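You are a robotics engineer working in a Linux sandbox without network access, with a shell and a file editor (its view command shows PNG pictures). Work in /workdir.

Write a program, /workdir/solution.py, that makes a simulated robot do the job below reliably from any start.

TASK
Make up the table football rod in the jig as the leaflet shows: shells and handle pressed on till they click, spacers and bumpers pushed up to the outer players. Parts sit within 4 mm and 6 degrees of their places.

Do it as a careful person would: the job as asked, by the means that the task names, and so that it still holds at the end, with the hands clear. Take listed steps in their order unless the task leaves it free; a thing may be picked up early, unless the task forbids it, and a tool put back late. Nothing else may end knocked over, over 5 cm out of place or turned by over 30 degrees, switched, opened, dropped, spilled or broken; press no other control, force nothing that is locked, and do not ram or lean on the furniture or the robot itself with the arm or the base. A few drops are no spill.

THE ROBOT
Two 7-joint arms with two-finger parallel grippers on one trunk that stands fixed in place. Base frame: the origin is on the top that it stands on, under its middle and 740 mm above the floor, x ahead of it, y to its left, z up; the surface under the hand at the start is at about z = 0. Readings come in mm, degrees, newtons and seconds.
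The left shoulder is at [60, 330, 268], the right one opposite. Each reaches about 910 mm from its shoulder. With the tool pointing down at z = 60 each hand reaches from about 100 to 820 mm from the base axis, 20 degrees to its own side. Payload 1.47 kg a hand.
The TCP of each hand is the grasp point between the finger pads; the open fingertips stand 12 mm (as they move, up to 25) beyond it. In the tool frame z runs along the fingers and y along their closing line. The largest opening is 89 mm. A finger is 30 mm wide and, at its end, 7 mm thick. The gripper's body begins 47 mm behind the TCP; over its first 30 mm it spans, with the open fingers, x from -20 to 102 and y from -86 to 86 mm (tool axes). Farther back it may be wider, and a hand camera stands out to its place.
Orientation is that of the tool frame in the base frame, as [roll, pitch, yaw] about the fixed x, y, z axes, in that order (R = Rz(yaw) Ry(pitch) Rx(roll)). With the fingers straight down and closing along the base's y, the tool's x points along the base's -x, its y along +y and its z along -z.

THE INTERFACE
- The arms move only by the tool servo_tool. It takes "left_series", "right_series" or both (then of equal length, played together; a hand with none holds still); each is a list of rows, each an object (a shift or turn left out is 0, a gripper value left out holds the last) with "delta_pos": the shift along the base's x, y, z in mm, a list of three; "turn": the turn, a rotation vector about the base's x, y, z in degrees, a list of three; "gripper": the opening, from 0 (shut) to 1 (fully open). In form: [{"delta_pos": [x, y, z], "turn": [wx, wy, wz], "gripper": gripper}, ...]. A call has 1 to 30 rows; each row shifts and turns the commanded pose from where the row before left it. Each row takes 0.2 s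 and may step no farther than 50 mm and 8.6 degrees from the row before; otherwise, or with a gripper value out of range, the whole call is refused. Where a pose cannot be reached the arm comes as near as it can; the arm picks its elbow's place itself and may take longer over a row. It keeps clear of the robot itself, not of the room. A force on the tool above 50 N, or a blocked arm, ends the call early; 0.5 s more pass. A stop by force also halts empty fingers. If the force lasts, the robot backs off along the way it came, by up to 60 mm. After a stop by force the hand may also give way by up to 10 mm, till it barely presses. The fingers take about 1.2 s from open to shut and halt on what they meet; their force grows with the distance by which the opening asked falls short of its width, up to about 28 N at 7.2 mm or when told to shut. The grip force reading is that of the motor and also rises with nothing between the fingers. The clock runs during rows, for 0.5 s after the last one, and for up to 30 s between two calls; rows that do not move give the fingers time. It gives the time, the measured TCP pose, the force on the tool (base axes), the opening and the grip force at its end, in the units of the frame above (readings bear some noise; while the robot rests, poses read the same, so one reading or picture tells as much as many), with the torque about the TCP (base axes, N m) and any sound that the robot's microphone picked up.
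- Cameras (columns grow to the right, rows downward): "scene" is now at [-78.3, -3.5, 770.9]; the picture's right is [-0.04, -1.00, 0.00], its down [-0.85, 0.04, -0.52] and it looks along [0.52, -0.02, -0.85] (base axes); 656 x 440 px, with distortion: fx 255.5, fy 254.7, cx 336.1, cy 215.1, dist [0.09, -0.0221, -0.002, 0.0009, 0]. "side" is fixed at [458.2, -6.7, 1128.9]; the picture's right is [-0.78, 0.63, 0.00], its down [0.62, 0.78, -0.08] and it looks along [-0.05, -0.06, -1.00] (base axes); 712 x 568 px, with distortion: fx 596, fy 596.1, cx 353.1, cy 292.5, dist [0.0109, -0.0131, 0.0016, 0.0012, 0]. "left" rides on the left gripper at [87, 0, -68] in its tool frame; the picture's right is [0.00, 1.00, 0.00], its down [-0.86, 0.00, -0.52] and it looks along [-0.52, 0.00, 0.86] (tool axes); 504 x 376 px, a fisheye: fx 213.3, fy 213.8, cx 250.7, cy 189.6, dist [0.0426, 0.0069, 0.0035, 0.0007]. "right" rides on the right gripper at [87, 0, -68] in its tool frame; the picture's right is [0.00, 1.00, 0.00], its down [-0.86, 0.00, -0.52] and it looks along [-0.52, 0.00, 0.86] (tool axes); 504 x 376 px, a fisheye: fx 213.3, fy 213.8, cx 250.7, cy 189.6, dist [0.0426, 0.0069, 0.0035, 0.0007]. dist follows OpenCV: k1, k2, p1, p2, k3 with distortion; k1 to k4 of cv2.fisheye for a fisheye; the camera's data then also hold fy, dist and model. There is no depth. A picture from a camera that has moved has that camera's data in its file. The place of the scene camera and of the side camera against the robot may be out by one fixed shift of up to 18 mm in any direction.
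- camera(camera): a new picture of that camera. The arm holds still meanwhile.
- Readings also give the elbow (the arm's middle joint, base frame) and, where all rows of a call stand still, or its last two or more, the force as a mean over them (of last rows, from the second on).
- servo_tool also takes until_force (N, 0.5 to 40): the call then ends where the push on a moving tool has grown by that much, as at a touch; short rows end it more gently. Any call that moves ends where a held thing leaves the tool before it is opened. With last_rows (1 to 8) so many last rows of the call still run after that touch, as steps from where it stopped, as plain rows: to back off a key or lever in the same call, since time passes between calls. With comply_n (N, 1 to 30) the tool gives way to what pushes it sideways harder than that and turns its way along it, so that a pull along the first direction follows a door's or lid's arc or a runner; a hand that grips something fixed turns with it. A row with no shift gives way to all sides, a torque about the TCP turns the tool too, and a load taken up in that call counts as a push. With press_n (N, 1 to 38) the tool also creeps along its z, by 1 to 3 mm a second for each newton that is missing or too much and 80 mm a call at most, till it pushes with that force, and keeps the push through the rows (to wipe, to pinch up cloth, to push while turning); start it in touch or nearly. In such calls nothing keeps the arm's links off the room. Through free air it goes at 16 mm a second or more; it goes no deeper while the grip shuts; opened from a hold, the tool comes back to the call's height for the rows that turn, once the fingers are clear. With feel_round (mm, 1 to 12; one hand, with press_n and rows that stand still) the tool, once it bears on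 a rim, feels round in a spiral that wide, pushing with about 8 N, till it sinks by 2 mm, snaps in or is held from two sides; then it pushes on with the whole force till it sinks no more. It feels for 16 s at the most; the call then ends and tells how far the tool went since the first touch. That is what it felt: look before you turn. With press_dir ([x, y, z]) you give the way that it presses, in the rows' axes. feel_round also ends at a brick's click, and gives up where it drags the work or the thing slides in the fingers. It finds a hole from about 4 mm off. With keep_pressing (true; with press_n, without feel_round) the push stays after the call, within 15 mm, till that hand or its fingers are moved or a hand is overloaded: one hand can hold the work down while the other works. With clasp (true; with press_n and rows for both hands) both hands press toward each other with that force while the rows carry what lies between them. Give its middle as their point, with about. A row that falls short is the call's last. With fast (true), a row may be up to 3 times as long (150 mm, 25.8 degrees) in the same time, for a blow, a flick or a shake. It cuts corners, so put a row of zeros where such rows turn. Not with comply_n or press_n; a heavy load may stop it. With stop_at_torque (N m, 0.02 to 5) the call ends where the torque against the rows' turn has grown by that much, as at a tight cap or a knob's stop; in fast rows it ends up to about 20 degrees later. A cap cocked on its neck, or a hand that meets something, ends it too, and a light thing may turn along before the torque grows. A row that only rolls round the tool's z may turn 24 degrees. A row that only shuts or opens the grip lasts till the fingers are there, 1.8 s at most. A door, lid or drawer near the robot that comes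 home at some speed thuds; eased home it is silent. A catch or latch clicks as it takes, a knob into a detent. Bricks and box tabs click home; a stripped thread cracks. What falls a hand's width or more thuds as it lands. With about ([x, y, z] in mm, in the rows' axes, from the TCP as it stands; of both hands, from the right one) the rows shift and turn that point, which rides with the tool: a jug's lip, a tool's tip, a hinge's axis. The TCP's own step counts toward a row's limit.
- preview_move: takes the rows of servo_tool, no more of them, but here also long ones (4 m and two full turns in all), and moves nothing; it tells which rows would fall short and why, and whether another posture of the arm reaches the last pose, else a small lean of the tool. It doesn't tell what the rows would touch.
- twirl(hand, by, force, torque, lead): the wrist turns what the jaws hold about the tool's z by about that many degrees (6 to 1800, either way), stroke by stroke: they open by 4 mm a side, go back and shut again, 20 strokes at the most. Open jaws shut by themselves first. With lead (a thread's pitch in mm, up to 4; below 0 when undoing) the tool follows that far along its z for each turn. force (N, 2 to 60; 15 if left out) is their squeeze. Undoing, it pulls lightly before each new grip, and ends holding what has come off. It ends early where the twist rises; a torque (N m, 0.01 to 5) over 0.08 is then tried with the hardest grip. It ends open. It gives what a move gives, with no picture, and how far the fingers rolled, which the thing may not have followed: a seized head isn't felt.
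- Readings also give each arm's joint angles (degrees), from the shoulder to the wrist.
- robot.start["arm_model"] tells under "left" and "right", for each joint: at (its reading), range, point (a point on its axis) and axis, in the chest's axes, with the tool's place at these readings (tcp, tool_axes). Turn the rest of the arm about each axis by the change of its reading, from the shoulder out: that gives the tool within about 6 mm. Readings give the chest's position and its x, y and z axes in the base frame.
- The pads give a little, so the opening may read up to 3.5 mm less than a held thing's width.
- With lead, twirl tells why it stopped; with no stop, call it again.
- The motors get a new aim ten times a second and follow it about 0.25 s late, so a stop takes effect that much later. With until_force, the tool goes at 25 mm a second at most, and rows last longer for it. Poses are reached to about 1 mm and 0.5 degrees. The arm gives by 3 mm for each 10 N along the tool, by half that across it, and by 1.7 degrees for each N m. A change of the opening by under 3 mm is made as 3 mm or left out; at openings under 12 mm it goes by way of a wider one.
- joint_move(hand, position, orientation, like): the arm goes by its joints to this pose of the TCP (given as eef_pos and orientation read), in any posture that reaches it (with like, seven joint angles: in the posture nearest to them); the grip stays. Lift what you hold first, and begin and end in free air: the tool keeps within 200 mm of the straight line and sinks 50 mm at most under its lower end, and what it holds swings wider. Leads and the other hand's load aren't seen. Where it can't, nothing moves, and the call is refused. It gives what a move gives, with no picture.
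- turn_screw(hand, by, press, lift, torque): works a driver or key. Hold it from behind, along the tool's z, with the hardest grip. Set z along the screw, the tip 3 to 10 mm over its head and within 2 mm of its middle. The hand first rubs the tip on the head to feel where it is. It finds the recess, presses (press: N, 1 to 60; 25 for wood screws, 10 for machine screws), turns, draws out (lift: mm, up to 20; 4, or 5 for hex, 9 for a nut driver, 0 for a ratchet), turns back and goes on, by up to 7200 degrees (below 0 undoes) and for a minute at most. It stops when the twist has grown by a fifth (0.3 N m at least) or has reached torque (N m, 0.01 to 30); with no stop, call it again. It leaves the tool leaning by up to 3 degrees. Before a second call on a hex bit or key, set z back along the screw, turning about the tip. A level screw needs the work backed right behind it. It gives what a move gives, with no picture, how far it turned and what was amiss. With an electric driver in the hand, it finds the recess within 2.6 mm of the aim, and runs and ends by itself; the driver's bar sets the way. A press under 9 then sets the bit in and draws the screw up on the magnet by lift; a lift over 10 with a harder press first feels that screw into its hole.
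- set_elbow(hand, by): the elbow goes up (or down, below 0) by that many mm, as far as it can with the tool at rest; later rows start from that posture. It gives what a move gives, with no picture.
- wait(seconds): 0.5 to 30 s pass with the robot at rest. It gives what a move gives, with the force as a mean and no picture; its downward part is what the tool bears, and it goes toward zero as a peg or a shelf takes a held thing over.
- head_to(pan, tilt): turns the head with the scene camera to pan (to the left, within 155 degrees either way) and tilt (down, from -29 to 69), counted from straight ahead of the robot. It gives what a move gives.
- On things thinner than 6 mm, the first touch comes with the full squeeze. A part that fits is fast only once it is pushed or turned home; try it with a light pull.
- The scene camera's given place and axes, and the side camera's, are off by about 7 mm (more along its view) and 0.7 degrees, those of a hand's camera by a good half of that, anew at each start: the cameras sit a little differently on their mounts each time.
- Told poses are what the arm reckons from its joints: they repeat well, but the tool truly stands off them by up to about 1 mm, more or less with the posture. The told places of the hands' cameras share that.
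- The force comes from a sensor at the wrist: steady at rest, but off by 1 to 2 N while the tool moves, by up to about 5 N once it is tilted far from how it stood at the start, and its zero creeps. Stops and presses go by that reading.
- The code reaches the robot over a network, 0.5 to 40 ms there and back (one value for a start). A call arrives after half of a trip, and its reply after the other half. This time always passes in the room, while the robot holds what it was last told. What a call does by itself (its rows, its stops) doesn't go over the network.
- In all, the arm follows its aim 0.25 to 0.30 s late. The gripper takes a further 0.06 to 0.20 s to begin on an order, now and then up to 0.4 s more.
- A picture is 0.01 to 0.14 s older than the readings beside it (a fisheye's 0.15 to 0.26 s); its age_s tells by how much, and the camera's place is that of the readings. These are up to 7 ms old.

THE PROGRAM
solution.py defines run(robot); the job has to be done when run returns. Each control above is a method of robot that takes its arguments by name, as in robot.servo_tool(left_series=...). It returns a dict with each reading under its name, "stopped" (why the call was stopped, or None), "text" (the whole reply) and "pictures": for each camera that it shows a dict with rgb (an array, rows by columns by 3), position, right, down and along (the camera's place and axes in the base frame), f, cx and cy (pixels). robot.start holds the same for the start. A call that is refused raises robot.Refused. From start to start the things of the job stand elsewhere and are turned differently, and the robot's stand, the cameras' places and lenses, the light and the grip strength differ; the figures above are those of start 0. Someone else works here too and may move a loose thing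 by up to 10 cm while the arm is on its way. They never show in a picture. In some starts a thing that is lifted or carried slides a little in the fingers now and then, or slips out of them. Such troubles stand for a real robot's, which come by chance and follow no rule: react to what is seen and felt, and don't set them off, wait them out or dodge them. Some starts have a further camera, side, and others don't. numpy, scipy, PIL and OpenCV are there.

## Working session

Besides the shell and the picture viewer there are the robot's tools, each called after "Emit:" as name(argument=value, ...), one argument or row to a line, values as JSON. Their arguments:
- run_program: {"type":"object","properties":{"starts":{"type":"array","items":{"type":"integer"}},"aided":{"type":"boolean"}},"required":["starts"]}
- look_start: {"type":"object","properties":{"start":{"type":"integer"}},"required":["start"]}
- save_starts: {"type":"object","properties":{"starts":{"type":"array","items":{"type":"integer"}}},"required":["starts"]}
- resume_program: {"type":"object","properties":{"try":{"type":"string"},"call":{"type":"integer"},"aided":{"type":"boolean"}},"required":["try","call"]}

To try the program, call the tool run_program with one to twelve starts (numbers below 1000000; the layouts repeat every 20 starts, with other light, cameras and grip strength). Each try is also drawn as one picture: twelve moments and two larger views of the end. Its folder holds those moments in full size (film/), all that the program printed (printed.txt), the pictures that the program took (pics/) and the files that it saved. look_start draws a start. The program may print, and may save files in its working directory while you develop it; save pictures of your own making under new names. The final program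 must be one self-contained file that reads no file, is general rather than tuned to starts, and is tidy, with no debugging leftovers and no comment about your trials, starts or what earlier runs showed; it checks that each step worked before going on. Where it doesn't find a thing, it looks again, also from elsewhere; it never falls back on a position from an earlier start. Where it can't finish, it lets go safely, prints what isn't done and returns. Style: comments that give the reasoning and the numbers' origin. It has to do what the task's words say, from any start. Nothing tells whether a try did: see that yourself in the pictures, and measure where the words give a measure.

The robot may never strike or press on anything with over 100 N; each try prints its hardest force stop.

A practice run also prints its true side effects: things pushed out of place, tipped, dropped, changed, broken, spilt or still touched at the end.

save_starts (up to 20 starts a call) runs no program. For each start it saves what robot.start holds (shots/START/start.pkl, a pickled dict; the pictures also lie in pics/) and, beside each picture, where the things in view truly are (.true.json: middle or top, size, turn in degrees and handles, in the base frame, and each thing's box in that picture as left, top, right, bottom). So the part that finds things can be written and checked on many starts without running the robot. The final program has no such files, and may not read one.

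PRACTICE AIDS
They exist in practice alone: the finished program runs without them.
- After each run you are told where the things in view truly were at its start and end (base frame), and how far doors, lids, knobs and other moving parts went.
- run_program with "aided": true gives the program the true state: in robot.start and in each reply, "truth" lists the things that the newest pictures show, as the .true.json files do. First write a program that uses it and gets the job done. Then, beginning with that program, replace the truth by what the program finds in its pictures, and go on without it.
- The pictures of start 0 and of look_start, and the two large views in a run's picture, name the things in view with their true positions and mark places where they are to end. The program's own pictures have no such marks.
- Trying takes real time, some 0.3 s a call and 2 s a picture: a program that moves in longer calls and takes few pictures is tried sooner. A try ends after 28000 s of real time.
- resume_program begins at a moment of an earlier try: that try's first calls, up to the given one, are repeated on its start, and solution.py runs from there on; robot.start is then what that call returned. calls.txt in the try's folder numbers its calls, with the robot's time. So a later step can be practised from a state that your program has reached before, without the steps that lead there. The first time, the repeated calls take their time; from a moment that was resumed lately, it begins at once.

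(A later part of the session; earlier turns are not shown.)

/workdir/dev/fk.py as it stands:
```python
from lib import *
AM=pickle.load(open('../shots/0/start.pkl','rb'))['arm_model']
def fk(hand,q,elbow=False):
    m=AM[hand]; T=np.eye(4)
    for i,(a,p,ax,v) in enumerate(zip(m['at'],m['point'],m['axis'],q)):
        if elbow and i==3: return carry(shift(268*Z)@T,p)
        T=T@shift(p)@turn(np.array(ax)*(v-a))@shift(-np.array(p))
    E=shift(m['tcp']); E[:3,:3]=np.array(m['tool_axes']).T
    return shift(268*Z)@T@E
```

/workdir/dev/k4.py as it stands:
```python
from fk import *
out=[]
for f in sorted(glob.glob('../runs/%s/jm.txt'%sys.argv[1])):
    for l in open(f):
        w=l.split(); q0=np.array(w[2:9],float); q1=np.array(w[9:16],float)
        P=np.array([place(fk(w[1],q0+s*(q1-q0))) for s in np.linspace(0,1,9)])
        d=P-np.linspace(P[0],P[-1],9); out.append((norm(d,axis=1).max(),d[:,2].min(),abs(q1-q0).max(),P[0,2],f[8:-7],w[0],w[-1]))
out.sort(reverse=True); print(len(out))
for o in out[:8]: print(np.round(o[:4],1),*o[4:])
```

```bash
cd /workdir; cat src/f_job.py
```

```text
# -------------------------------------------------------------------------------------- job

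class Step:
    """A part and its seat in the jig's frame; run_in is its straight way there."""

    def __init__(self, model, side, seat, run_in=-12 * Z):
        where = {1: "left ", 0: "middle ", -1: "right "}[side] if COUNT[model] > 1 else ""
        self.name = f"the {where}{model.name}"
        self.model, self.side, self.seat, self.run_in = model, side, seat, run_in


def threaded(model, side, y):
    """A sleeve's step: from 10 mm before one end of the rod till its leading face is at y."""
    run = (ROD_SHORT if side > 0 else ROD_LONG) + 10 - y
    seat = ROD_SEAT @ flat(side * (y + LENGTH[model] / 2), 0, 0, 90 + 90 * side)
    return Step(model, side, seat, -side * run * Y)


HANDLE_BORE = 45
# The middle player is closed first, as it then holds the rod by its collars.
STEPS = (
    [Step(BACK, side, shift([0, 150 * side, NEST_FLOOR])) for side in (-1, 0, 1)]
    + [Step(ROD, 0, ROD_SEAT, -20 * Z)]
    + [Step(FRONT, side, shift([0, 150 * side, NEST_FLOOR + SHELL_THICK])) for side in (0, 1, -1)]
    + [threaded(SPACER, side, PLAYER_SIDE) for side in (1, -1)]
    + [threaded(BUMPER, side, PLAYER_SIDE + LENGTH[SPACER]) for side in (1, -1)]
    + [threaded(HANDLE, -1, ROD_LONG - HANDLE_BORE)])
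COVERED_BY = {BACK: ROD, SPACER: BUMPER}

# Where a part does not go in at once it is tried this far aside; the fits have about 1 mm play.
# The jaws centre a part, so it is tried farther in the first direction, which is along the pads.
SEARCH = sorted((p for p in product(range(-5, 6), range(-2, 3)) if sum(p) % 2 == 0),
                key=lambda p: np.hypot(p[0], 1.4 * p[1]))[:21]

# How far a part's pose may be off (see fit): in the jaws, where it can only slide toward the
# fingertips and tip, and in its seat.
HELD = {BACK: [2, 0.3, 3, 0.3, 4, 0.5], FRONT: [2, 0.3, 3, 0.3, 4, 0.5],
        SPACER: [0.15, 0.3, 3, 0, 0.5, 0.5], BUMPER: [0.15, 0.3, 3, 0, 0.5, 0.5],
        HANDLE: [0.15, 0.3, 3, 0, 4, 0.5]}
SEATED = np.array([3, 3, 3, 0.2, 2, 2])
SETBACKS = 20           # the robot gives up after so many


class Job:
    def __init__(self, robot):
        self.bench = Bench()
        self.hints = []         # parts that are unaccounted for, where they were last known to be
        self.put_aside = []     # parts that have been laid where they are easier to take
        self.short = {}         # by step: how far a sleeve on the rod may still be from its seat
        self.latest = STEPS[0]  # the step whose part was brought last
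        self.snapped = set()
        self.done = set()
        self.arms = [Arm(robot, name, self.hear_snap) for name in ("left", "right")]

    def hear_snap(self):
        if self.latest.model in (FRONT, HANDLE):
            self.snapped.add(self.latest)

    # Getting about

    def travel(self, arm, goal):
        if not near(arm.pose, goal, 20, 10):
            arm.move(*self.bench.route(arm, goal)[:-1], step=35 if arm.load else 45)
            arm.raise_elbow()
        if not near(arm.pose, goal, 1.5, 1):
            arm.move(goal)

    def other(self, arm):
        return self.arms[arm.side > 0]

    def lower_first(self):
        return sorted(self.arms, key=lambda arm: arm.pose[2, 3])

    def park(self, arm):
        """High up and off to the arm's own side, as far as the top reaches."""
        x, y = 400, arm.shoulder[1]
        if self.bench.jig is not None:
            x, y, _ = carry(self.bench.jig, [250, 510 * arm.side, 0])
        goal = tool_pose([x, arm.side * np.clip(arm.side * y, 330, 620), 330], 0)
        try:
            self.travel(arm, goal)
        except FellShort:       # a cornered arm can only get out by its joints
            arm.play(arm.rows_through([shift((330 - arm.aim[2, 3]) * Z) @ arm.aim], 30))
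            if arm.pose[2, 3] < SWING_HEIGHT:
                raise
            arm.swing(goal)

    def use(self, arm):
        self.park(self.other(arm))
        return arm

    def hover(self, arm, tool, height=28):
        arm.stance = tool
        self.travel(arm, shift(height * upward(tool)) @ tool)

    def descend(self, arm, tool):
        """From hovering, come down by feel."""
        up = upward(tool)
        if not near(arm.aim, shift(28 * up) @ tool, 0.3, 0.3):
            arm.move(shift(28 * up) @ tool)
        if arm.feel(place(tool) - place(arm.aim), 8, 4) and not near(arm.pose, tool, 2.5, 2):
            raise Trouble(f"the {arm.name} hand met something on its way down")

    def withdraw(self, arm):
        arm.load = None
        if arm.grips_something():
            arm.grip(arm.opening + JAW_ROOM)
        arm.move(shift(35 * upward(arm.aim)) @ arm.aim, step=12)
        arm.stance = None

    def feasible(self, plans, run_in=0 * X):
        """The first of the plans whose poses the robot itself says it can reach, or None.

        How near it lets a hand come to a column depends on how wide the jaws then stand.
        """
        verdicts = {}

        def reachable(arm, hold, pose, way):
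            key, tool = (arm, id(hold), id(pose)), pose @ hold.tool
            if key not in verdicts:
                self.use(arm).grip(hold.width + hold.room)
                poses = arm.route(shift(-way) @ tool, TRAVEL_HEIGHT, 0)[-2::-3][::-1]
                verdicts[key] = arm.reaches(poses + [
                    shift(-share * way - 1.5 * X) @ tool for share in (1, 0.75, 0.5, 0.25)] + [
                    shift(-hold.short * unit(way) - 1.5 * X) @ tool])
            return verdicts[key]

        for plan in plans:
            stages = [(plan.source, 0 * X), (plan.target, run_in)]
            if len(verdicts) < 60 and all(reachable(plan.arm, plan.hold, pose, way)
                                          for pose, way in stages if pose is not None):
                self.use(plan.arm).grip(plan.hold.width + plan.hold.room)
                return plan
        return None

    # Looking

    def look_from(self, arm, poses):
        self.use(arm)
        views = []
        for pose in poses:
            with suppress(FellShort):       # a picture from where the hand got to will do
                self.hover(arm, pose, 0)
            arm.grip(FULLY_OPEN)
            views.append(arm.look())
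        arm.stance = None
        return views

    def sweep(self, x, asides):
        """For each arm, views from above the leaflet's height, so far to its side of the middle."""
        middle = 0 if self.bench.jig is None else carry(self.bench.jig, TOP[0].middle)[1]
        return {arm: self.look_from(arm, [
            tool_pose([x, middle + arm.side * y, 280], -90 * arm.side, 15 if y < 400 else 5)
            for y in asides]) for arm in self.lower_first()}

    def close_views(self, pose, count):
        return self.look_from(*self.bench.viewpoints(self.lower_first(), place(pose), count))

    def find_jig(self, x):
        """Draw the hands in and find the jig from above.

        Nearer to the robot than x = 380, an elbow would swing out sideways.
        """
        self.bench.jig = None
        for arm in sorted(self.arms, key=lambda arm: -arm.side * arm.pose[1, 3]):
            arm.move(shift([400, 280 * arm.side, 300] - place(arm.aim)) @ arm.aim)
            arm.raise_elbow()
        first = self.sweep(x, (250, 30))
        found = Survey(sum(first.values(), [])).find(JIG, 0, range(-24, 25, 3), 1)
        if not found or found[0][1] < LIKE_ENOUGH:
            raise Trouble("the jig is not to be seen")
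        self.bench.jig = found[0][0]
        return first

    def set_up(self, x):
        """Find the jig, calibrate each camera on its screws, and find what is laid out."""
        first = self.find_jig(x)
        wide = self.sweep(x, (0, 250, 500))
        self.bench.find_fixtures(sum(wide.values(), []))
        for arm in self.lower_first():
            middle = bearing(place(self.bench.jig) - arm.shoulder) / 2
            # Twists tell the camera's offset from the jig's, heights tell its tilt from both.
            close = self.look_from(arm, [
                tool_pose(carry(self.bench.jig, [x - 380, y, z]), middle + twist, pitch)
                for twist, y, z, pitch in ((-75, 0, 150, 0), (-75, -40, 80, 0), (0, 0, 190, -15),
                                           (0, 0, 100, 0), (75, 40, 80, 0), (75, 0, 150, 0))])
            arm.mount, arm.jig = calibrate(first[arm] + wide[arm] + close, self.bench.jig)
            self.bench.jig = arm.jig
        for part, score in self.bench.sightings(sum(wide.values(), [])):
            # From afar it can't be told which way round the handle lies.
            if score > LIKE_ENOUGH and self.bench.missing(part.model):
                (self.hints if part.model is HANDLE else self.bench.loose).append(part)

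    def study(self, hint):
        """Look closely at where a missing part may be."""
        model = next(filter(self.bench.missing, (hint.model, *akin(hint.model))), None)
        spot = shift(MARKS[HANDLE].at if model is HANDLE else 0 * X)
        views = self.close_views(hint.pose @ spot, 3) if model else []
        part = make_out(model, hint.pose, views, self.bench.things()) if len(views) > 1 else None
        if part and self.bench.missing(part.model):
            self.bench.loose.append(self.bench.settled(part))

    def find_missing(self):
        """Look where missing parts last were, then all over, then all over from elsewhere."""
        while self.hints:
            self.study(self.hints.pop())
        for x, asides in ((400, (0, 250, 500)), (330, (0, 130)), (520, (120, 380))):
            if any(map(self.bench.missing, COUNT)):
                for hint, score in self.bench.sightings(sum(self.sweep(x, asides).values(), [])):
                    if score > 0.52:
                        self.study(hint)
        for model in filter(self.bench.missing, COUNT):
            raise Trouble(f"a {model.name} is not to be found")

    def lose(self, part):
        self.bench.forget(part)
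        self.hints.append(part)

    def see_load(self, arm):
        """Allow for a slide in the jaws, where it is more than the camera's own error."""
        model, held = arm.load
        if model in HELD:
            pose, share = fit(model, arm.pose @ held, [arm.look()], HELD[model], (12, 8, 5, 3, 3))
            seen = inv(arm.pose) @ pose
            if share > 0.55 and not near(seen, held, 1.2 if model in SHELLS else 2.5, 2):
                arm.load = Thing(model, seen)
            if model in SHELLS and (share < 0.4 or not near(seen, held, 12, 15)):
                raise Trouble(f"the {model.name} has slid too far in the jaws")

    def inspect(self, step):
        """A placed shell's or the rod's pose in the frame of its seat; None if it is not seated.

        Two views may show that it is, but it takes a second look from four sides to say no.
        """
        doubt, play, enough = SEATED, 2.5, 0.4
        if step.model is ROD:           # only its collars show, and they are half hidden
            doubt, play, enough = SEATED * [1, 1, 1, 0, 0.1, 0.1], 4.5, 0.25
        for count in (2, 4):
            views = self.close_views(self.bench.placed[step].pose, count)
            if len(views) < 2:
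                raise Trouble(f"no camera can get near {step.name}")
            seat = self.lower_first()[0].jig @ step.seat
            pose, share = fit(step.model, seat, views, doubt, (10, 6, 3, 3))
            if share > enough and near(pose, seat, play, 3.5):
                return inv(seat) @ pose
        return None

    # Taking and putting down

    def seize(self, arm, part, hold):
        try:
            arm.grip(0)
            if not hold.width - 5.5 < arm.opening < hold.width + 4.5:   # the pads give by 3.5 mm
                raise Trouble(f"the jaws shut to {arm.opening} mm, not on the {part.model.name}")
        except Trouble:
            arm.grip(max(arm.opening, hold.width) + hold.room)
            raise
        # The jaws centre it.
        off = carry(inv(arm.pose), place(part.pose @ hold.tool))[1]
        arm.load = Thing(part.model, shift(-off * Y) @ inv(arm.pose) @ part.pose)

    def take(self, plan):
        arm, hold = plan.arm, plan.hold
        self.hover(arm, plan.source @ hold.tool, 40)
        seen = locate(plan.part, arm.look())
        self.lose(plan.part)            # until it is safe in the jaws
        if seen is None:
            raise Trouble(f"a {plan.part.model.name} does not lie where it did")
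        pose = seen @ inv(plan.part.pose) @ plan.source
        part = Thing(plan.part.model, pose)
        self.descend(arm, pose @ hold.tool)
        self.seize(arm, part, hold)
        self.hints.pop()
        arm.source = pose
        way = way_out(arm, part, hold, self.bench.things())
        if way is not None and way.any():
            arm.move(shift(1.5 * Z) @ arm.aim)
            if arm.feel(way, 6, 4):
                raise Trouble(f"the {part.model.name} is caught under the rod")
        arm.move(shift(35 * Z) @ arm.aim, step=9)

    def set_down(self, arm, spot):
        self.hover(arm, shift(25 * Z) @ spot @ inv(arm.load.pose), 0)
        arm.feel(-30 * Z, 6 if arm.load.model is ROD else 4)
        self.bench.loose.append(self.bench.settled(Thing(arm.load.model, spot)))
        self.withdraw(arm)

    def move_aside(self, part, seat):
        """Put a part where it can be taken by the hold that its seat needs, if a hand can."""
        spots = (self.bench.spots(self.arms, part, seat) if part.model in SHELLS
                 else self.bench.berths(part, seat))
        for _ in range(8):
            plans = self.bench.plans(self.arms, part, list(islice(spots, 8)), -20 * Z, False)
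            plan = self.feasible(plans, -20 * Z)
            if plan:
                self.take(plan)
                self.set_down(plan.arm, plan.target)
                self.put_aside.append(self.bench.loose[-1])
                if part.model not in SHELLS:        # it may have rolled
                    self.lose(self.bench.loose[-1])
                    self.find_missing()
                return True
        return False

    def worth_regripping(self, part, plans):
        return (part.model in SHELLS and all(plan.cost > DETOUR for plan in plans)
                and not any(part is other for other in self.put_aside))

    def turn_over(self, part, seat):
        """Pass an overturned shell from hand to hand, and put it down the right way up."""
        plans = sorted(self.bench.pickups(self.arms, part, OVERTURNED), key=lambda plan: plan.cost)
        plan = self.feasible(plan for plan in plans if self.bench.meeting(plan, self.other(plan.arm)))
        if not plan:
            self.lose(part)
            raise Trouble(f"no hand can get at an overturned {part.model.name}")
        giver, taker = plan.arm, self.other(plan.arm)
        meeting, hold = self.bench.meeting(plan, taker)
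        spot = next((spot for spot in self.bench.spots(self.arms, part, seat)
                     if stance_cost(taker, spot, hold, self.bench.things(but=part)) < 20), None)
        if spot is None:
            raise Trouble("there is no free place to put a shell down")
        self.take(plan)
        self.travel(giver, meeting @ plan.hold.tool)
        self.see_load(giver)
        part = Thing(part.model, giver.pose @ giver.load.pose)
        tool = part.pose @ hold.tool
        taker.grip(hold.width + JAW_ROOM)
        try:
            self.travel(taker, tool @ shift(-140 * Z))
            taker.move(tool @ shift(-25 * Z))
            taker.feel(25 * tool[:3, 2], 5, 3)
            self.seize(taker, part, hold)
            taker.source, giver.load = spot, None
        finally:
            for arm in self.arms:
                if not arm.load:
                    arm.grip(arm.opening + JAW_ROOM)
                    arm.move(arm.aim @ shift(-140 * Z))
                    self.park(arm)
        self.set_down(taker, spot)

    def let_go(self):
        """After a setback: put back what a hand still holds, and park the hands."""
        for arm in self.lower_first():
            arm.play([{}] * 4)
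            if arm.load and not arm.grips_something():
                fallen = arm.pose @ arm.load.pose
                fallen[2, 3] = min(fallen[2, 3], ROD_SEAT[2, 3])
                self.hints.append(Thing(arm.load.model, fallen))
                arm.load = None
            elif arm.stance is not None:
                arm.shunned.append(arm.stance)
            arm.stance = None
            if arm.load:
                self.set_down(arm, arm.source)
                self.lose(self.bench.loose[-1])         # the setback may have come of mistaking it
            elif arm.pose[2, 3] < TRAVEL_HEIGHT - 10:
                with suppress(FellShort):
                    self.withdraw(arm)
            if self.bench.jig is not None:
                self.park(arm)

    # Fitting the parts

    def lay(self, arm, step, target, run_in):
        """Lower a shell or the rod till it touches; on a wall or a pin it lands 5 mm too high."""
        for dx, dy in SEARCH[:13]:
            goal = target @ shift([dx, dy, 0]) @ inv(arm.load.pose)
            arm.move(shift((goal[2, 3] - run_in[2] - arm.aim[2, 3]) * Z) @ arm.aim, shift(-run_in) @ goal)
            arm.feel(run_in - 4 * Z, 6 if step.model is ROD else 3.5, 1.2)
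            if arm.pose[2, 3] < goal[2, 3] + 3.3:
                return
        raise Trouble(f"{step.name} does not drop into its seat")

    def thread(self, arm, step, target, run_in):
        """Get a sleeve 12 mm over the rod's end, by taps too light to turn it in the jaws.

        A bumper resists briefly as the rod enters it, so only a second touch means a miss.
        """
        start = shift(-run_in) @ target
        self.descend(arm, start @ inv(arm.load.pose))
        for dz, dy in SEARCH:
            before = start @ shift([0, dy, -dz]) @ inv(arm.load.pose)
            goal = place(before) + 22 * unit(run_in)
            arm.move(before)
            try:
                if not all(arm.feel(goal - place(arm.aim), 5, 1.5) for _ in range(2)):
                    return
            except Trouble:
                arm.move(before)
                raise
        arm.move(before)
        raise Trouble(f"{step.name} does not go over the rod's end")

    def unplaced(self, model):
        return [step for step in STEPS if step.model is model and step not in self.bench.placed]

    def tidy(self):
        """Lay parts out properly again that have fallen onto the jig or turned over."""
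        for part in list(self.bench.loose):
            seat = self.bench.jig @ self.unplaced(part.model)[0].seat
            if part.model in SHELLS and part.pose[2, 2] < 0.7:
                self.turn_over(part, seat)
            elif self.bench.on_jig(part):
                self.move_aside(part, seat)

    def make_way_for_rod(self):
        """Move a front shell that the seated rod would put out of reach; returns whether it did."""
        ahead = copy(self.bench)
        ahead.loose = [part for part in ahead.loose if part.model is not ROD]
        ahead.loose.append(Thing(ROD, ahead.jig @ ROD_SEAT))
        return any(self.worth_regripping(part, plans) and self.move_aside(part, ahead.jig @ later.seat)
                   for later, part, plans in ahead.allot(self.arms, self.unplaced(FRONT)))

    def bring(self, step):
        """Fetch a part and lay it on its seat or slide it onto the rod, or prepare for that."""
        model, jig = step.model, self.bench.jig
        run_in = jig[:3, :3] @ step.run_in
        if model is ROD and self.make_way_for_rod():
            return
        _, part, plans = self.bench.allot(self.arms, self.unplaced(model))[0]
        plan = self.feasible(plans, run_in)
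        if not plan or self.worth_regripping(part, [plan]):
            if self.move_aside(part, jig @ step.seat):
                return
            plan = self.feasible(plans, run_in)
        if not plan:
            self.lose(part)
            raise Trouble(f"no hand can bring {step.name} to its place")

        arm, target = plan.arm, plan.arm.jig @ inv(jig) @ plan.target
        self.take(plan)
        start = shift(-run_in) @ target @ inv(arm.load.pose)
        self.hover(arm, start, 28 if model in SLEEVES else 18)
        self.see_load(arm)
        self.latest = step
        (self.thread if model in SLEEVES else self.lay)(arm, step, target, run_in)
        self.bench.placed[step] = Thing(model, jig @ step.seat)
        home, arm.load = target @ inv(arm.load.pose), None
        try:
            ahead = (place(home) - place(arm.aim)) @ unit(run_in) - plan.hold.short
            if model in SLEEVES and ahead > 2:
                arm.feel(ahead * unit(run_in), 8, 3)
        finally:
            self.short[step] = (place(home) - place(arm.pose)) @ unit(run_in)
        self.withdraw(arm)

    def unplace(self, step, why):
        """A part that is not in its place after all counts as missing again, unless it is fast."""
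        if not (step in self.snapped or (step.model is ROD and self.snapped)):
            self.hints.append(self.bench.placed.pop(step))
        raise Trouble(f"{step.name} {why}")

    def stand_by(self, step, way):
        """Bring a hand to a placed part, less a way; returns the arm and its pose at the part."""
        plan = self.feasible(self.bench.pushes(self.arms, self.bench.placed[step], way), way)
        if not plan:
            raise Trouble(f"no hand can get at {step.name}")
        tool = plan.arm.jig @ inv(self.bench.jig) @ plan.target @ plan.hold.tool
        self.hover(plan.arm, shift(-way) @ tool)
        self.descend(plan.arm, shift(-way) @ tool)
        return plan.arm, tool

    def push(self, step):
        """Push a placed part lightly, and hard only if it then stands just before its snap."""
        along = self.bench.jig[:3, :3] @ unit(step.run_in)
        back = max(0, self.short[step]) + 6
        arm, tool = self.stand_by(step, back * along)
        try:
            touched = arm.feel((back + 6) * along, 4 if step.model is FRONT else 6, 1.2)
            self.short[step] = short = (place(tool) - place(arm.pose)) @ along
            in_place = touched and short < (3 if step.model is FRONT else np.inf)
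            if in_place and step.model not in RINGS and step not in self.snapped:
                arm.press(along, lambda: step in self.snapped)
        finally:
            arm.move(shift(-4 * along) @ arm.aim)
        self.withdraw(arm)
        if not in_place:
            self.unplace(step, "is not felt where it belongs")
        if short > 2.5 if step.model in RINGS else step not in self.snapped:
            arm.shunned.append(tool)
            raise Trouble(f"{step.name} has not gone home")

    def centre_rod(self, step):
        """Its collars leave it 2.5 mm of play each way, which pushing sleeves on uses up."""
        for _ in range(4):
            offset = self.inspect(step)
            if offset is None:
                self.unplace(step, "does not lie in the grooves")
            if abs(offset[0, 3]) < 1.3:
                return
            way = -offset[0, 3] * self.bench.placed[step].pose[:3, 0]
            arm, _ = self.stand_by(step, way)
            arm.grip(0)
            arm.feel(way, 10, 1)
            self.withdraw(arm)
        raise Trouble("the rod does not stay centred")

    def finish(self, step):
        """Get a placed part home, or make sure that it still is, unless another now covers it."""
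        if any(later.model is COVERED_BY.get(step.model) and later.side in (0, step.side)
               for later in self.bench.placed):
            return
        if step.model is ROD:
            self.centre_rod(step)
        elif step.model in SHELLS:
            seated = self.inspect(step) is not None
            if not seated and step not in self.snapped:
                self.unplace(step, "does not lie in its seat")
            if step.model is FRONT and not (seated and step in self.snapped):
                self.push(step)
        elif step not in self.snapped:
            self.push(step)

    def assemble(self):
        """Go through the leaflet's steps, then once more to see that all has stayed in place."""
        self.tidy()
        for step in STEPS:
            for _ in range(8):
                if step not in self.bench.placed:
                    self.done.discard(step)
                    self.bring(step)
            if step not in self.bench.placed:
                raise Trouble(f"{step.name} can't be got into a hold that fits its seat")
            # Until a player is closed round the rod, a setback may have shifted anything in the jig.
            if step not in self.done or not self.snapped:
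                self.finish(step)
            self.done.add(step)
        for step in STEPS:
            self.done.discard(step)
            self.finish(step)
            self.done.add(step)

    def work(self):
        ready = False
        for setback in range(SETBACKS):
            try:
                self.let_go()
                if not ready:
                    self.set_up(400 + 25 * (setback % 3))
                    ready = True
                self.find_missing()
                return self.assemble()
            except Trouble as trouble:
                print(f"Setback: {trouble}.")

    def leave(self):
        for _ in range(3):
            try:
                return self.let_go()
            except Trouble as trouble:
                print(f"Setback: {trouble}.")


def run(robot):
    job = Job(robot)
    job.work()
    job.leave()
    left = [step.name for step in STEPS if step not in job.done]
    print("Not done, or not made sure of: " + ", ".join(left) + "." if left else "The rod is made up.")
```

```bash
cd /workdir; cp -r src src_v2c; cat dev/dbg.py; cat dev/ed.py; cat lg.sh; cat dev/r4.py
```

```text
# ---- practice only: logging
import pickle as _pk, time as _t, sys as _sys
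np.set_printoptions(precision=1,suppress=True,linewidth=200)
_n=[0]; _log=open('log.txt','w'); _calls=[0]; _clock=[0]; _truth=[[]]
def _p(*a): _print('c%d %.0fs'%(_calls[0],_clock[0]),*a,file=_log,flush=True)
def _d(a,b):
    r=inv(a)@b; return np.r_[place(r),Rotation.from_matrix(r[:3,:3]).as_rotvec(degrees=True)]
_KEY={BACK:'back',FRONT:'front',ROD:'steel',BATTEN:'batten',REST:'rest',LEAFLET:'leaf',SPACER:'spacer',BUMPER:'bumper',HANDLE:'handle'}
def _e(m,p):
    c=carry(p,{ROD:[-32.5,0,0],LEAFLET:[96.5,0,133],BACK:[0,0,9.5],FRONT:[0,0,7.2],BATTEN:[0,0,6],REST:[0,0,16]}.get(m,[0,0,0]))
    T=[x for x in _truth[0] if _KEY.get(m,'shell') in x['name']]
    if not T: return ''
    x=min(T,key=lambda x:norm(x['centre']-c)); a=wrap(2*(bearing(p[:3,0])-x['yaw']-(0 if m in SLEEVES else 90)))/2
    return 'err %s %.1f tilt %s'%(c-x['centre'],a,x['tilt'])
def _l(self):
    r=self.call('camera',camera=self.name)
    d=dict(pic=r['pictures'][self.name],pose=self.pose,opening=self.opening,mount=self.mount.copy(),truth=r.get('truth'),hand=self.name,joints=self.joints,clock=self.reply['clock'],jig=self.jig,load=self.load and (self.load.model.name,self.load.pose.copy()),call=_calls[0])
    _pk.dump(d,open('v_%03d.pkl'%_n[0],'wb')); _n[0]+=1
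    v=View(d['pic'],self.pose,self.opening,self.mount); v.n=_n[0]-1
    return v
Arm.look=_l
_fit=fit; _fits=[]
def fit(model,pose,views,doubt,*a,**k):
    r=_fit(model,pose,views,doubt,*a,**k); who=_sys._getframe(1).f_code.co_name.replace('<genexpr>','locate')
    if who=='reading': return r
    _p('   fit',who,model.name,[v.n for v in views],_d(pose,r[0]),'share %.2f pres %.2f'%(r[1],presence(Thing(model,r[0]),views)),_e(model,r[0]))
    _fits.append((who,model.name,pose,[v.n for v in views],r[0],r[1])); _pk.dump(_fits,open('fits.pkl','wb'))
    return r
_mo=make_out; _mos=[]
def make_out(model,guess,views,known):
    _mos.append((model.name,guess,[v.n for v in views],[(m.name,p) for m,p in known])); _pk.dump(_mos,open('studies.pkl','wb'))
    r=_mo(model,guess,views,known)
    _p('  STUDY',model.name,[v.n for v in views],place(guess),'->',*(['None',_e(model,guess)] if r is None else [r.model.name[:2],place(r.pose),'up',r.pose[2,:3].round(2),_e(*r)]))
    return r
_feel=Arm.feel
def _f(self,way,force,*a,**k):
    p=place(self.aim).copy(); r=_feel(self,way,force,*a,**k); who=_sys._getframe(1).f_code.co_name.replace('<genexpr>','thread')
    if r or who!='descend': _p('   feel',who,self.name[0],np.array(way),'->',r,'went',place(self.pose)-p,'at',place(self.pose),'F',self.force,'g',self.opening)
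    return r
Arm.feel=_f
_note=Arm.note; _jm=open('jm.txt','w')
def _no(self,reply):
    q=getattr(self,'joints',None); _note(self,reply)
    if _sys._getframe(1).f_code.co_name=='swing': _print(_calls[0],self.name,*q,*self.joints,round(norm(reply[self.name+'_elbow']-self.posture(self.pose).elbow)),file=_jm,flush=True)
Arm.note=_no
_sg=Bench.sightings
def _s(self,views):
    o=[]
    for t,s in _sg(self,views):
        o.append('%s%s/%.0f:%.2f'%(t.model.name[:2],place(t.pose)[:2].round(),bearing(t.pose[:3,0]),s)); yield t,s
    _p('  seen',*[m.name[:3] for m in self.fixtures],*o)
Bench.sightings=_s
_take=Job.take
def _tw(A): return 'tw %.0f/%.0f'%(lean_and_twist(A)[1],angle(A[:3,2],-Z))
def _tk(self,p,*a,**k):
    _p(' TAKE',p.arm.name,p.part.model.name,'cost %.0f'%p.cost,'w',p.hold.width,place(p.source),_tw(p.source@p.hold.tool),*([] if p.target is None else ['->',place(p.target),_tw(p.target@p.hold.tool)]))
    return _take(self,p,*a,**k)
Job.take=_tk
_push=Job.push
def _pu(self,step):
    try: _push(self,step)
    finally: _p(' PUSH',step.name,'short %.1f'%self.short[step],'snapped',step in self.snapped,_tw(self.lower_first()[0].pose),'seat-truth',_e(step.model,self.bench.jig@step.seat))
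Job.push=_pu
class _R:
    def __init__(s,r): s._r=r
    def __getattr__(s,n):
        f=getattr(s._r,n)
        if n in('start','Refused'): return f
        def g(**k):
            r=f(**k); _calls[0]+=1; _clock[0]=r.get('clock',_clock[0]); _truth[0]=r.get('truth') or _truth[0]
            x=[l[:230] for l in r['text'].split('\n') if not l.startswith(('clock','left_','right_','chest','head ','left joints','right joints','every row','stops so far')) and 'as was asked' not in l]
            if x and n not in('camera','set_elbow'): _p('      !',n,*x,*([k['press_n']] if 'press_n' in k else []))
            if r.get('stopped') and 'left the tool' in r['stopped']: _p('      openings',r['left_opening'],r['right_opening'])
            return r
        return g
_run=run; _print=print
def print(*a,**k):
    _print(*[str(x)[:70] for x in a],**k); _p('PRINT',*a)
def run(robot):
    t=_t.time()
    try: _run(_R(robot))
    except Exception as e:
        import traceback; _p(traceback.format_exc()); print('CRASH',e)
    _p('END real %.0f cpu %.0f'%(_t.time()-t,_t.process_time()))
def sub(f,a,b):
    f='/workdir/src/'+f; s=open(f).read(); assert s.count(a)==1,(f,a,s.count(a)); open(f,'w').write(s.replace(a,b))
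def between(f,a,b,new):
    "replace from the start of a up to (not including) b; b None = to the end"
    f='/workdir/src/'+f; s=open(f).read(); assert s.count(a)==1,(f,a,s.count(a)); i=s.index(a); j=len(s) if b is None else s.index(b,i+1); open(f,'w').write(s[:i]+new+s[j:])
#!/bin/bash
# lg.sh run [width] -> filtered log (long tap series cut to 2)
sed -E 's/stops so far: [0-9]+, the hardest at [0-9]+ N ?//; s/; the commanded pose is now the measured one//' runs/$1/log.txt | grep -vE '! (servo_tool|joint_move|set_elbow|wait) *$' | sed -E 's/ +/ /g; s/\[ /[/g; s/ \]/]/g; s/-0\. /0 /g; s/([0-9])\.([] ])/\1\2/g; s/^(c[0-9]+) [0-9]+s/\1/; s/ shell//' | awk '/feel (lay|thread)/{n++; if(n>2){last=$0; next}} !/feel (lay|thread)/{if(n>2)print "  ..." n " " last; n=0} {print}' | cut -c1-${2:-150}
# planner on fallen shells
from t9 import *
from multiprocessing import Pool
def settle(m,x,y,yaw,roll,things,rng):
    pts=skin(m.solids,5)-[5,0,7]; th=[t for t in things if t.model not in (STAND,WALLS) and distance(t.model.solids,carry(inv(t.pose),[[x,y,15]]))[0]<90]
    def height(a):
        R=flat(x,y,0,yaw)@turn(a[1]*Y)@turn((roll+a[0])*X); P=carry(R,pts); z=-P[:,2].min()
        while th and gap(P+z*Z,th)<-0.3 and z<80: z+=1
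        return z,shift(z*Z)@R@shift([-5,0,-7])
    a=np.zeros(2); z,p=height(a)
    for i in range(50 if z>17 or (z>12.5 and roll%180==0) else 0):
        b=a+rng.normal(size=2)*[6,5]; zz,pp=height(b)
        if zz<z: a,z,p=b,zz,pp
    return p
def scene(k):
    rng=np.random.default_rng(k); s=int(rng.integers(20)); B=bench(s); i=[0,1,2,3,4,5,6][k%7]; m=BACK if i<3 else FRONT; st=STEPS[max(i,4) if i>2 else i]
    for x in STEPS[:i]:
        B.placed[x]=Thing(x.model,B.jig@x.seat); c=[t for t in B.loose if t.model is x.model]; B.forget(c[rng.integers(len(c))])
    c=[t for t in B.loose if t.model is m]; old=c[rng.integers(len(c))]; B.forget(old)
    roll=rng.choice([0,0,180,180,90,-90])
    while 1:
        x,y=place(old.pose)[:2]+unit((place(B.jig)-place(old.pose))[:2])*rng.uniform(0,60)+rng.normal(size=2)*35
        if norm([x-60,abs(y)-330])>120: break
    part=Thing(m,settle(m,x,y,rng.uniform(0,360),roll,B.things(),rng)); B.loose.append(part)
    return s,B,part,st
def one(k):
    s,B,part,st=scene(k); m,p=part
    return solve(B,part,st),'L%d %s %s up %s %s'%(s,m.name[:2],place(p).round(),p[2,:3].round(1),[t.model.name for t in B.things(part) if gap(carry(p,m.skin),[t])<15])
def solve(B,part,st):
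    seat=B.jig@st.seat
    if part.pose[2,2]<.7:
        P=sorted(B.pickups(arms,part,OVERTURNED),key=lambda p:p.cost)
        if not P: return 'no over'
        return 'over' if any(B.meeting(p,arms[p.arm.side>0]) for p in P) else 'no meet'
    if B.plans(arms,part,[seat],st.run_in,True): return 'direct'
    if not next(B.pickups(arms,part,HOLDS[part.model]),None): return 'no pick'
    return 'aside' if B.plans(arms,part,list(islice(B.spots(arms,part,seat),32)),-20*Z,False) else 'no place'
if __name__=='__main__':
    K=range(int(sys.argv[1])) if len(sys.argv)==2 else list(map(int,sys.argv[1:]))
    with Pool(2) as P: O=P.map(one,K)
    import collections; print(collections.Counter(o[0] for o in O).most_common())
    for k,o in zip(K,O):
        if o[0][:2]=='no': print(k,*o)
```

```bash
cd /workdir; cat dev/t9.py; ls runs | tail -15; nproc; cd dev; python3 k4.py '029*' | tail -20
```

```text
# offline planner test on the true layouts
from lib import *
JIGS={0:(240,-90),1:(190,-90),2:(190,-40),3:(240,10),4:(240,-90),5:(190,-90),6:(240,10),7:(240,-90),8:(190,-90),9:(240,-140),10:(190,-90),11:(240,-90),12:(240,10),13:(240,10),14:(240,10),15:(140,-40),16:(140,-40),17:(240,210),18:(240,-140),19:(240,10)}
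def thing(t):
    n=t['name']; x,y,z=t['centre']; a=t['yaw']
    if 'back' in n: return Thing(BACK,flat(x,y,0,a+90))
    if 'front' in n: return Thing(FRONT,flat(x,y,0,a+90))
    if 'steel' in n: return Thing(ROD,flat(x,y,30,a+90)@shift(32.5*X))
    if 'spacer' in n: return Thing(SPACER,flat(x,y,22.5,a))
    if 'bumper' in n: return Thing(BUMPER,flat(x,y,25,a))
    if 'handle' in n: return Thing(HANDLE,flat(x,y,27,a+180))
    if 'batten' in n: return Thing(BATTEN,flat(x,y,0,a+90))
    if 'rest' in n: return Thing(REST,flat(x,y,0,a+90))
    return Thing(LEAFLET,flat(x,y,0,a+90)@shift(-96.5*X))
def mk(n):
    a=Arm.__new__(Arm); a.name=n; a.side=1 if n=='left' else -1; a.shoulder=np.array([60,330*a.side,268.]); a.shunned=[]; a.pose=tool_pose([400,300*a.side,300],0); return a
def bench(s):
    T={}
    for f in glob.glob(f'../shots/{s}/pics/*.true.json'):
        for t in json.load(open(f))['things']: T[(t['name'],tuple(t['centre']))]=thing(t)
    B=Bench(); B.jig=flat(*JIGS[s],0,0); B.loose=[t for t in T.values() if t.model in HOLDS]; B.fixtures={t.model:t for t in T.values() if t.model not in HOLDS}
    return B
arms=[mk('left'),mk('right')]
def d(p,B):
    a,b=p.source@p.hold.tool,p.target@p.hold.tool; w=way_out(p.arm,Thing(p.part.model,p.source),p.hold,B.things(p.part))
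    return '%s%s:%.0f(%.0f/%.0f>%.0f/%.0f)%s'%(p.arm.name[0].upper(),p.part.model.name[:2],p.cost,lean_and_twist(a)[1],angle(a[:3,2],-Z),lean_and_twist(b)[1],angle(b[:3,2],-Z),'S%.0f'%norm(w) if w.any() else '')
if __name__=='__main__':
  for s in map(int,sys.argv[1:]):
    B=bench(s); t=time.time(); o=[]
    def stage(part,seat):
        sp=B.spots(arms,part,seat)
        for _ in range(8):
            Q=B.plans(arms,part,list(islice(sp,8)),-25*Z,False)
            if Q:
                o.append('STAGE['+d(Q[0],B)+str(place(Q[0].target)[:2].round())+']'); B.loose=[x for x in B.loose if x is not part]+[Thing(part.model,Q[0].target)]; return True
    i=0
    while i<len(STEPS) and len(o)<20:
        st=STEPS[i]; und=lambda m:[x for x in STEPS[i:] if x.model is m]
        if st.model is ROD:
            A=copy(B); A.loose=[x for x in A.loose if x.model is not ROD]+[Thing(ROD,B.jig@st.seat)]
            if any((not P or P[0].cost>DETOUR) and stage(part,B.jig@l.seat) for l,part,P in A.allot(arms,und(FRONT))): continue
        _,part,P=B.allot(arms,und(st.model))[0]
        if st.model in SHELLS and (not P or P[0].cost>DETOUR) and stage(part,B.jig@st.seat): continue
        if not P: o.append('FAIL '+st.name); break
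        o.append(d(P[0],B)); B.loose=[x for x in B.loose if x is not part]; B.placed[st]=Thing(st.model,B.jig@st.seat); i+=1
        if st.model in PUSHES:
            Q=B.pushes(arms,B.placed[st],unit(st.run_in)*(P[0].hold.short+6)*(st.model is not ROD))
            if Q: b=Q[0].target@Q[0].hold.tool; o[-1]+='p%s%.0f/%.0f/%.0f'%(Q[0].arm.name[0].upper(),Q[0].cost,lean_and_twist(b)[1],angle(b[:3,2],-Z))
            else: o[-1]+='NOPUSH'
        if st.model not in SLEEVES and not B.viewpoints(arms,place(B.placed[st].pose),2)[1]: o[-1]+='NOVIEW'
    print(s,round(time.time()-t),*o,flush=True)
028_start30
028_start37
028_start56
029_start41
029_start42
029_start43
029_start45
029_start47
029_start48
029_start49
029_start50
029_start51
029_start52
029_start53
029_start56
2
20
[ 11.7   0.   33.3 160.4] 029_start50 162 92
[  7.4   0.   28.6 159.3] 029_start50 267 86
[  4.1   0.   24.4 160.1] 029_start50 194 76
[  3.7   0.   23.3 160.1] 029_start50 207 53
[  3.6   0.   22.1 160. ] 029_start50 123 72
[  2.5   0.   19.8 160.6] 029_start50 355 61
[  2.4   0.   20.1 159.6] 029_start50 188 39
[  2.2   0.   19.6 160.4] 029_start50 107 37
```

```bash
cd /workdir; ./lg.sh 029_start50 | head -30; ls runs/029_start50 | grep -v '^v_' ; grep -h -B1 -A3 "does not lie where" runs/02[1279]_*/log.txt | grep STUDY | cut -c1-150
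```

```text
c71 seen lea bat rod fr[288 -508]/7:1.00 fr[256 -652]/-32:0.99 ba[205 264]/-96:0.98 ba[306 252]/-59:0.97 ba[499 132]/162:0.97 fr[276 -377]/-150:0.97 f
c78 STUDY handle [22, 23, 24] [405.3 -149.8 26.5] -> ha [404.7 -150.3 26.7] up [0 0 1] err [-0.3 -1.3 -0.3] -0.0 tilt 89
c84 TAKE left back cost 72 w 31.6 [204.7 264 0] tw -96/24 -> [189.8 -240.2 24] tw -0/24
c87 PRINT Setback: a back does not lie where it did.
c99 STUDY back [26, 27, 28] [204.7 264 0] -> ba [159.8 319.9 -0.6] up [0 0 1] err [0.7 -1 -1.1] -0.4 tilt 0
c99 PRINT Setback: no hand can bring the right back to its place.
c115 STUDY back [29, 30, 31] [159.8 319.9 0] -> ba [160.4 320.4 -0.4] up [0 0 1] err [1 -0.5 -0.9] -0.2 tilt 0
c115 PRINT Setback: no hand can bring the right back to its place.
c131 STUDY back [32, 33, 34] [160.4 320.4 0] -> ba [160 320.5 -0.3] up [0 0 1] err [0.9 -0.4 -0.8] -0.3 tilt 0
c131 PRINT Setback: no hand can bring the right back to its place.
c144 STUDY back [35, 36, 37] [160 320.5 0] -> ba [160 320.3 -0.4] up [0 0 1] err [0.8 -0.7 -0.9] -0.3 tilt 0
c144 PRINT Setback: no hand can bring the right back to its place.
c164 STUDY back [38, 39, 40] [160 320.3 0] -> ba [160.3 320.1 -0.6] up [0 0 1] err [1 -0.8 -1.1] -0.3 tilt 0
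c164 PRINT Setback: no hand can bring the right back to its place.
c180 STUDY back [41, 42, 43] [160.3 320.1 0] -> ba [160.1 320.3 -0.2] up [0 0 1] err [0.9 -0.7 -0.7] -0.2 tilt 0
c180 PRINT Setback: no hand can bring the right back to its place.
c199 STUDY back [44, 45, 46] [160.1 320.3 0] -> ba [160.5 320.3 -0] up [0 0 1] err [1.1 -0.6 -0.6] -0.2 tilt 0
c199 PRINT Setback: no hand can bring the right back to its place.
c215 STUDY back [47, 48, 49] [160.5 320.3 0] -> ba [160 320.2 -0.4] up [0 0 1] err [0.9 -0.7 -0.9] -0.2 tilt 0
c215 PRINT Setback: no hand can bring the right back to its place.
c229 STUDY back [50, 51, 52] [160 320.2 0] -> ba [160.3 320.2 -0.1] up [0 0 1] err [1 -0.6 -0.6] -0.2 tilt 0
c229 PRINT Setback: no hand can bring the right back to its place.
c246 STUDY back [53, 54, 55] [160.3 320.2 0] -> ba [159.7 320.3 -0.5] up [0 0 1] err [0.8 -0.6 -1] -0.1 tilt 0
c246 PRINT Setback: no hand can bring the right back to its place.
c259 STUDY back [56, 57, 58] [159.7 320.3 0] -> ba [160.4 320.3 -0] up [0 0 1] err [1.1 -0.6 -0.5] -0.2 tilt 0
c259 PRINT Setback: no hand can bring the right back to its place.
c276 STUDY back [59, 60, 61] [160.4 320.3 0] -> ba [160.5 320.4 -0.3] up [0 0.1 1] err [1.1 -0.5 -0.8] -0.2 tilt 0
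c276 PRINT Setback: no hand can bring the right back to its place.
c289 STUDY back [62, 63, 64] [160.5 320.4 0] -> ba [160.3 320.4 -0.5] up [0 0.1 1] err [0.9 -0.5 -1] -0.2 tilt 0
c289 PRINT Setback: no hand can bring the right back to its place.
calls.txt
film
film.png
jm.txt
log.txt
pics
printed.txt
solution.py
studies.pkl
c119 205s   STUDY back shell [30, 31, 32] [189.6 269.4   0. ] -> [229.7 237.8  16.1] up [-0.   0.1 -1. ] err [-0.9  1.1 -3.4] 0.0 tilt 0
c113 218s   STUDY back shell [27, 28, 29] [324.5 241.1   0. ] -> ba [346.9 190.   -0.1] up [ 0. -0.  1.] err [-0.5  0.9 -0.6] -0.5 tilt 0
c176 312s   STUDY front shell [38, 39, 40] [ 181.2 -397.3    0. ] -> None err [51.2 85.7  0.2] -1.0 tilt 0
c200 365s   STUDY front shell [47, 48, 49] [ 132.1 -484.8    0. ] -> fr [ 130.3 -483.6   -0.1] up [0. 0. 1.] err [ 0.2 -0.5  0.1] 0.0 tilt 0
c126 219s   STUDY back shell [30, 31, 32] [337. 159.   0.] -> ba [326.5 105.9   1.5] up [ 0. -0.  1.] err [0.6 0.8 1. ] -0.2 tilt 0
c157 260s   STUDY back shell [34, 35, 36] [498.4 340.3   0. ] -> ba [445.4 308.6  -0.1] up [0.  0.1 1. ] err [-0.1  1.  -0.6] -0.5 tilt 0
c796 1334s   STUDY front shell [108, 109, 110] [ 391.8 -551.1    0. ] -> None err [21.8 85.9  0.2] -1.0 tilt 0
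c822 1388s   STUDY front shell [117, 118, 119] [ 371.3 -634.3    0. ] -> fr [ 370.3 -636.3   -0.3] up [0.  0.1 1. ] err [-0.1  0.4 -0.1] 0.1 tilt 0
c143 292s   STUDY back shell [34, 35, 36] [416.2 313.9   0. ] -> ba [351.6 346.4  -0.7] up [0. 0. 1.] err [-0.3  0.4 -1.2] 0.2 tilt 0
c154 321s   STUDY back shell [31, 32, 33] [315.8 189.9   0. ] -> ba [235.  181.7   0.4] up [ 0. -0.  1.] err [-0.1  0.1 -0.1] 0.1 tilt 0
c99 176s   STUDY back shell [26, 27, 28] [204.7 264.    0. ] -> ba [159.8 319.9  -0.6] up [0. 0. 1.] err [ 0.7 -1.  -1.1] -0.4 tilt 0
c115 214s   STUDY back shell [29, 30, 31] [159.8 319.9   0. ] -> ba [160.4 320.4  -0.4] up [0. 0. 1.] err [ 1.  -0.5 -0.9] -0.2 tilt 0
c267 522s   STUDY front shell [49, 50, 51] [ 251.9 -453.3    0. ] -> fr [ 341.3 -443.2   -0.1] up [ 0. -0.  1.] err [-0.6  0.7  0.1] 0.5 tilt 0
c139 277s   STUDY back shell [31, 32, 33] [394.1 196.8   0. ] -> ba [342.8 177.5   0.9] up [ 0.  -0.1  1. ] err [0.3 0.2 0.3] 0.4 tilt 0
```

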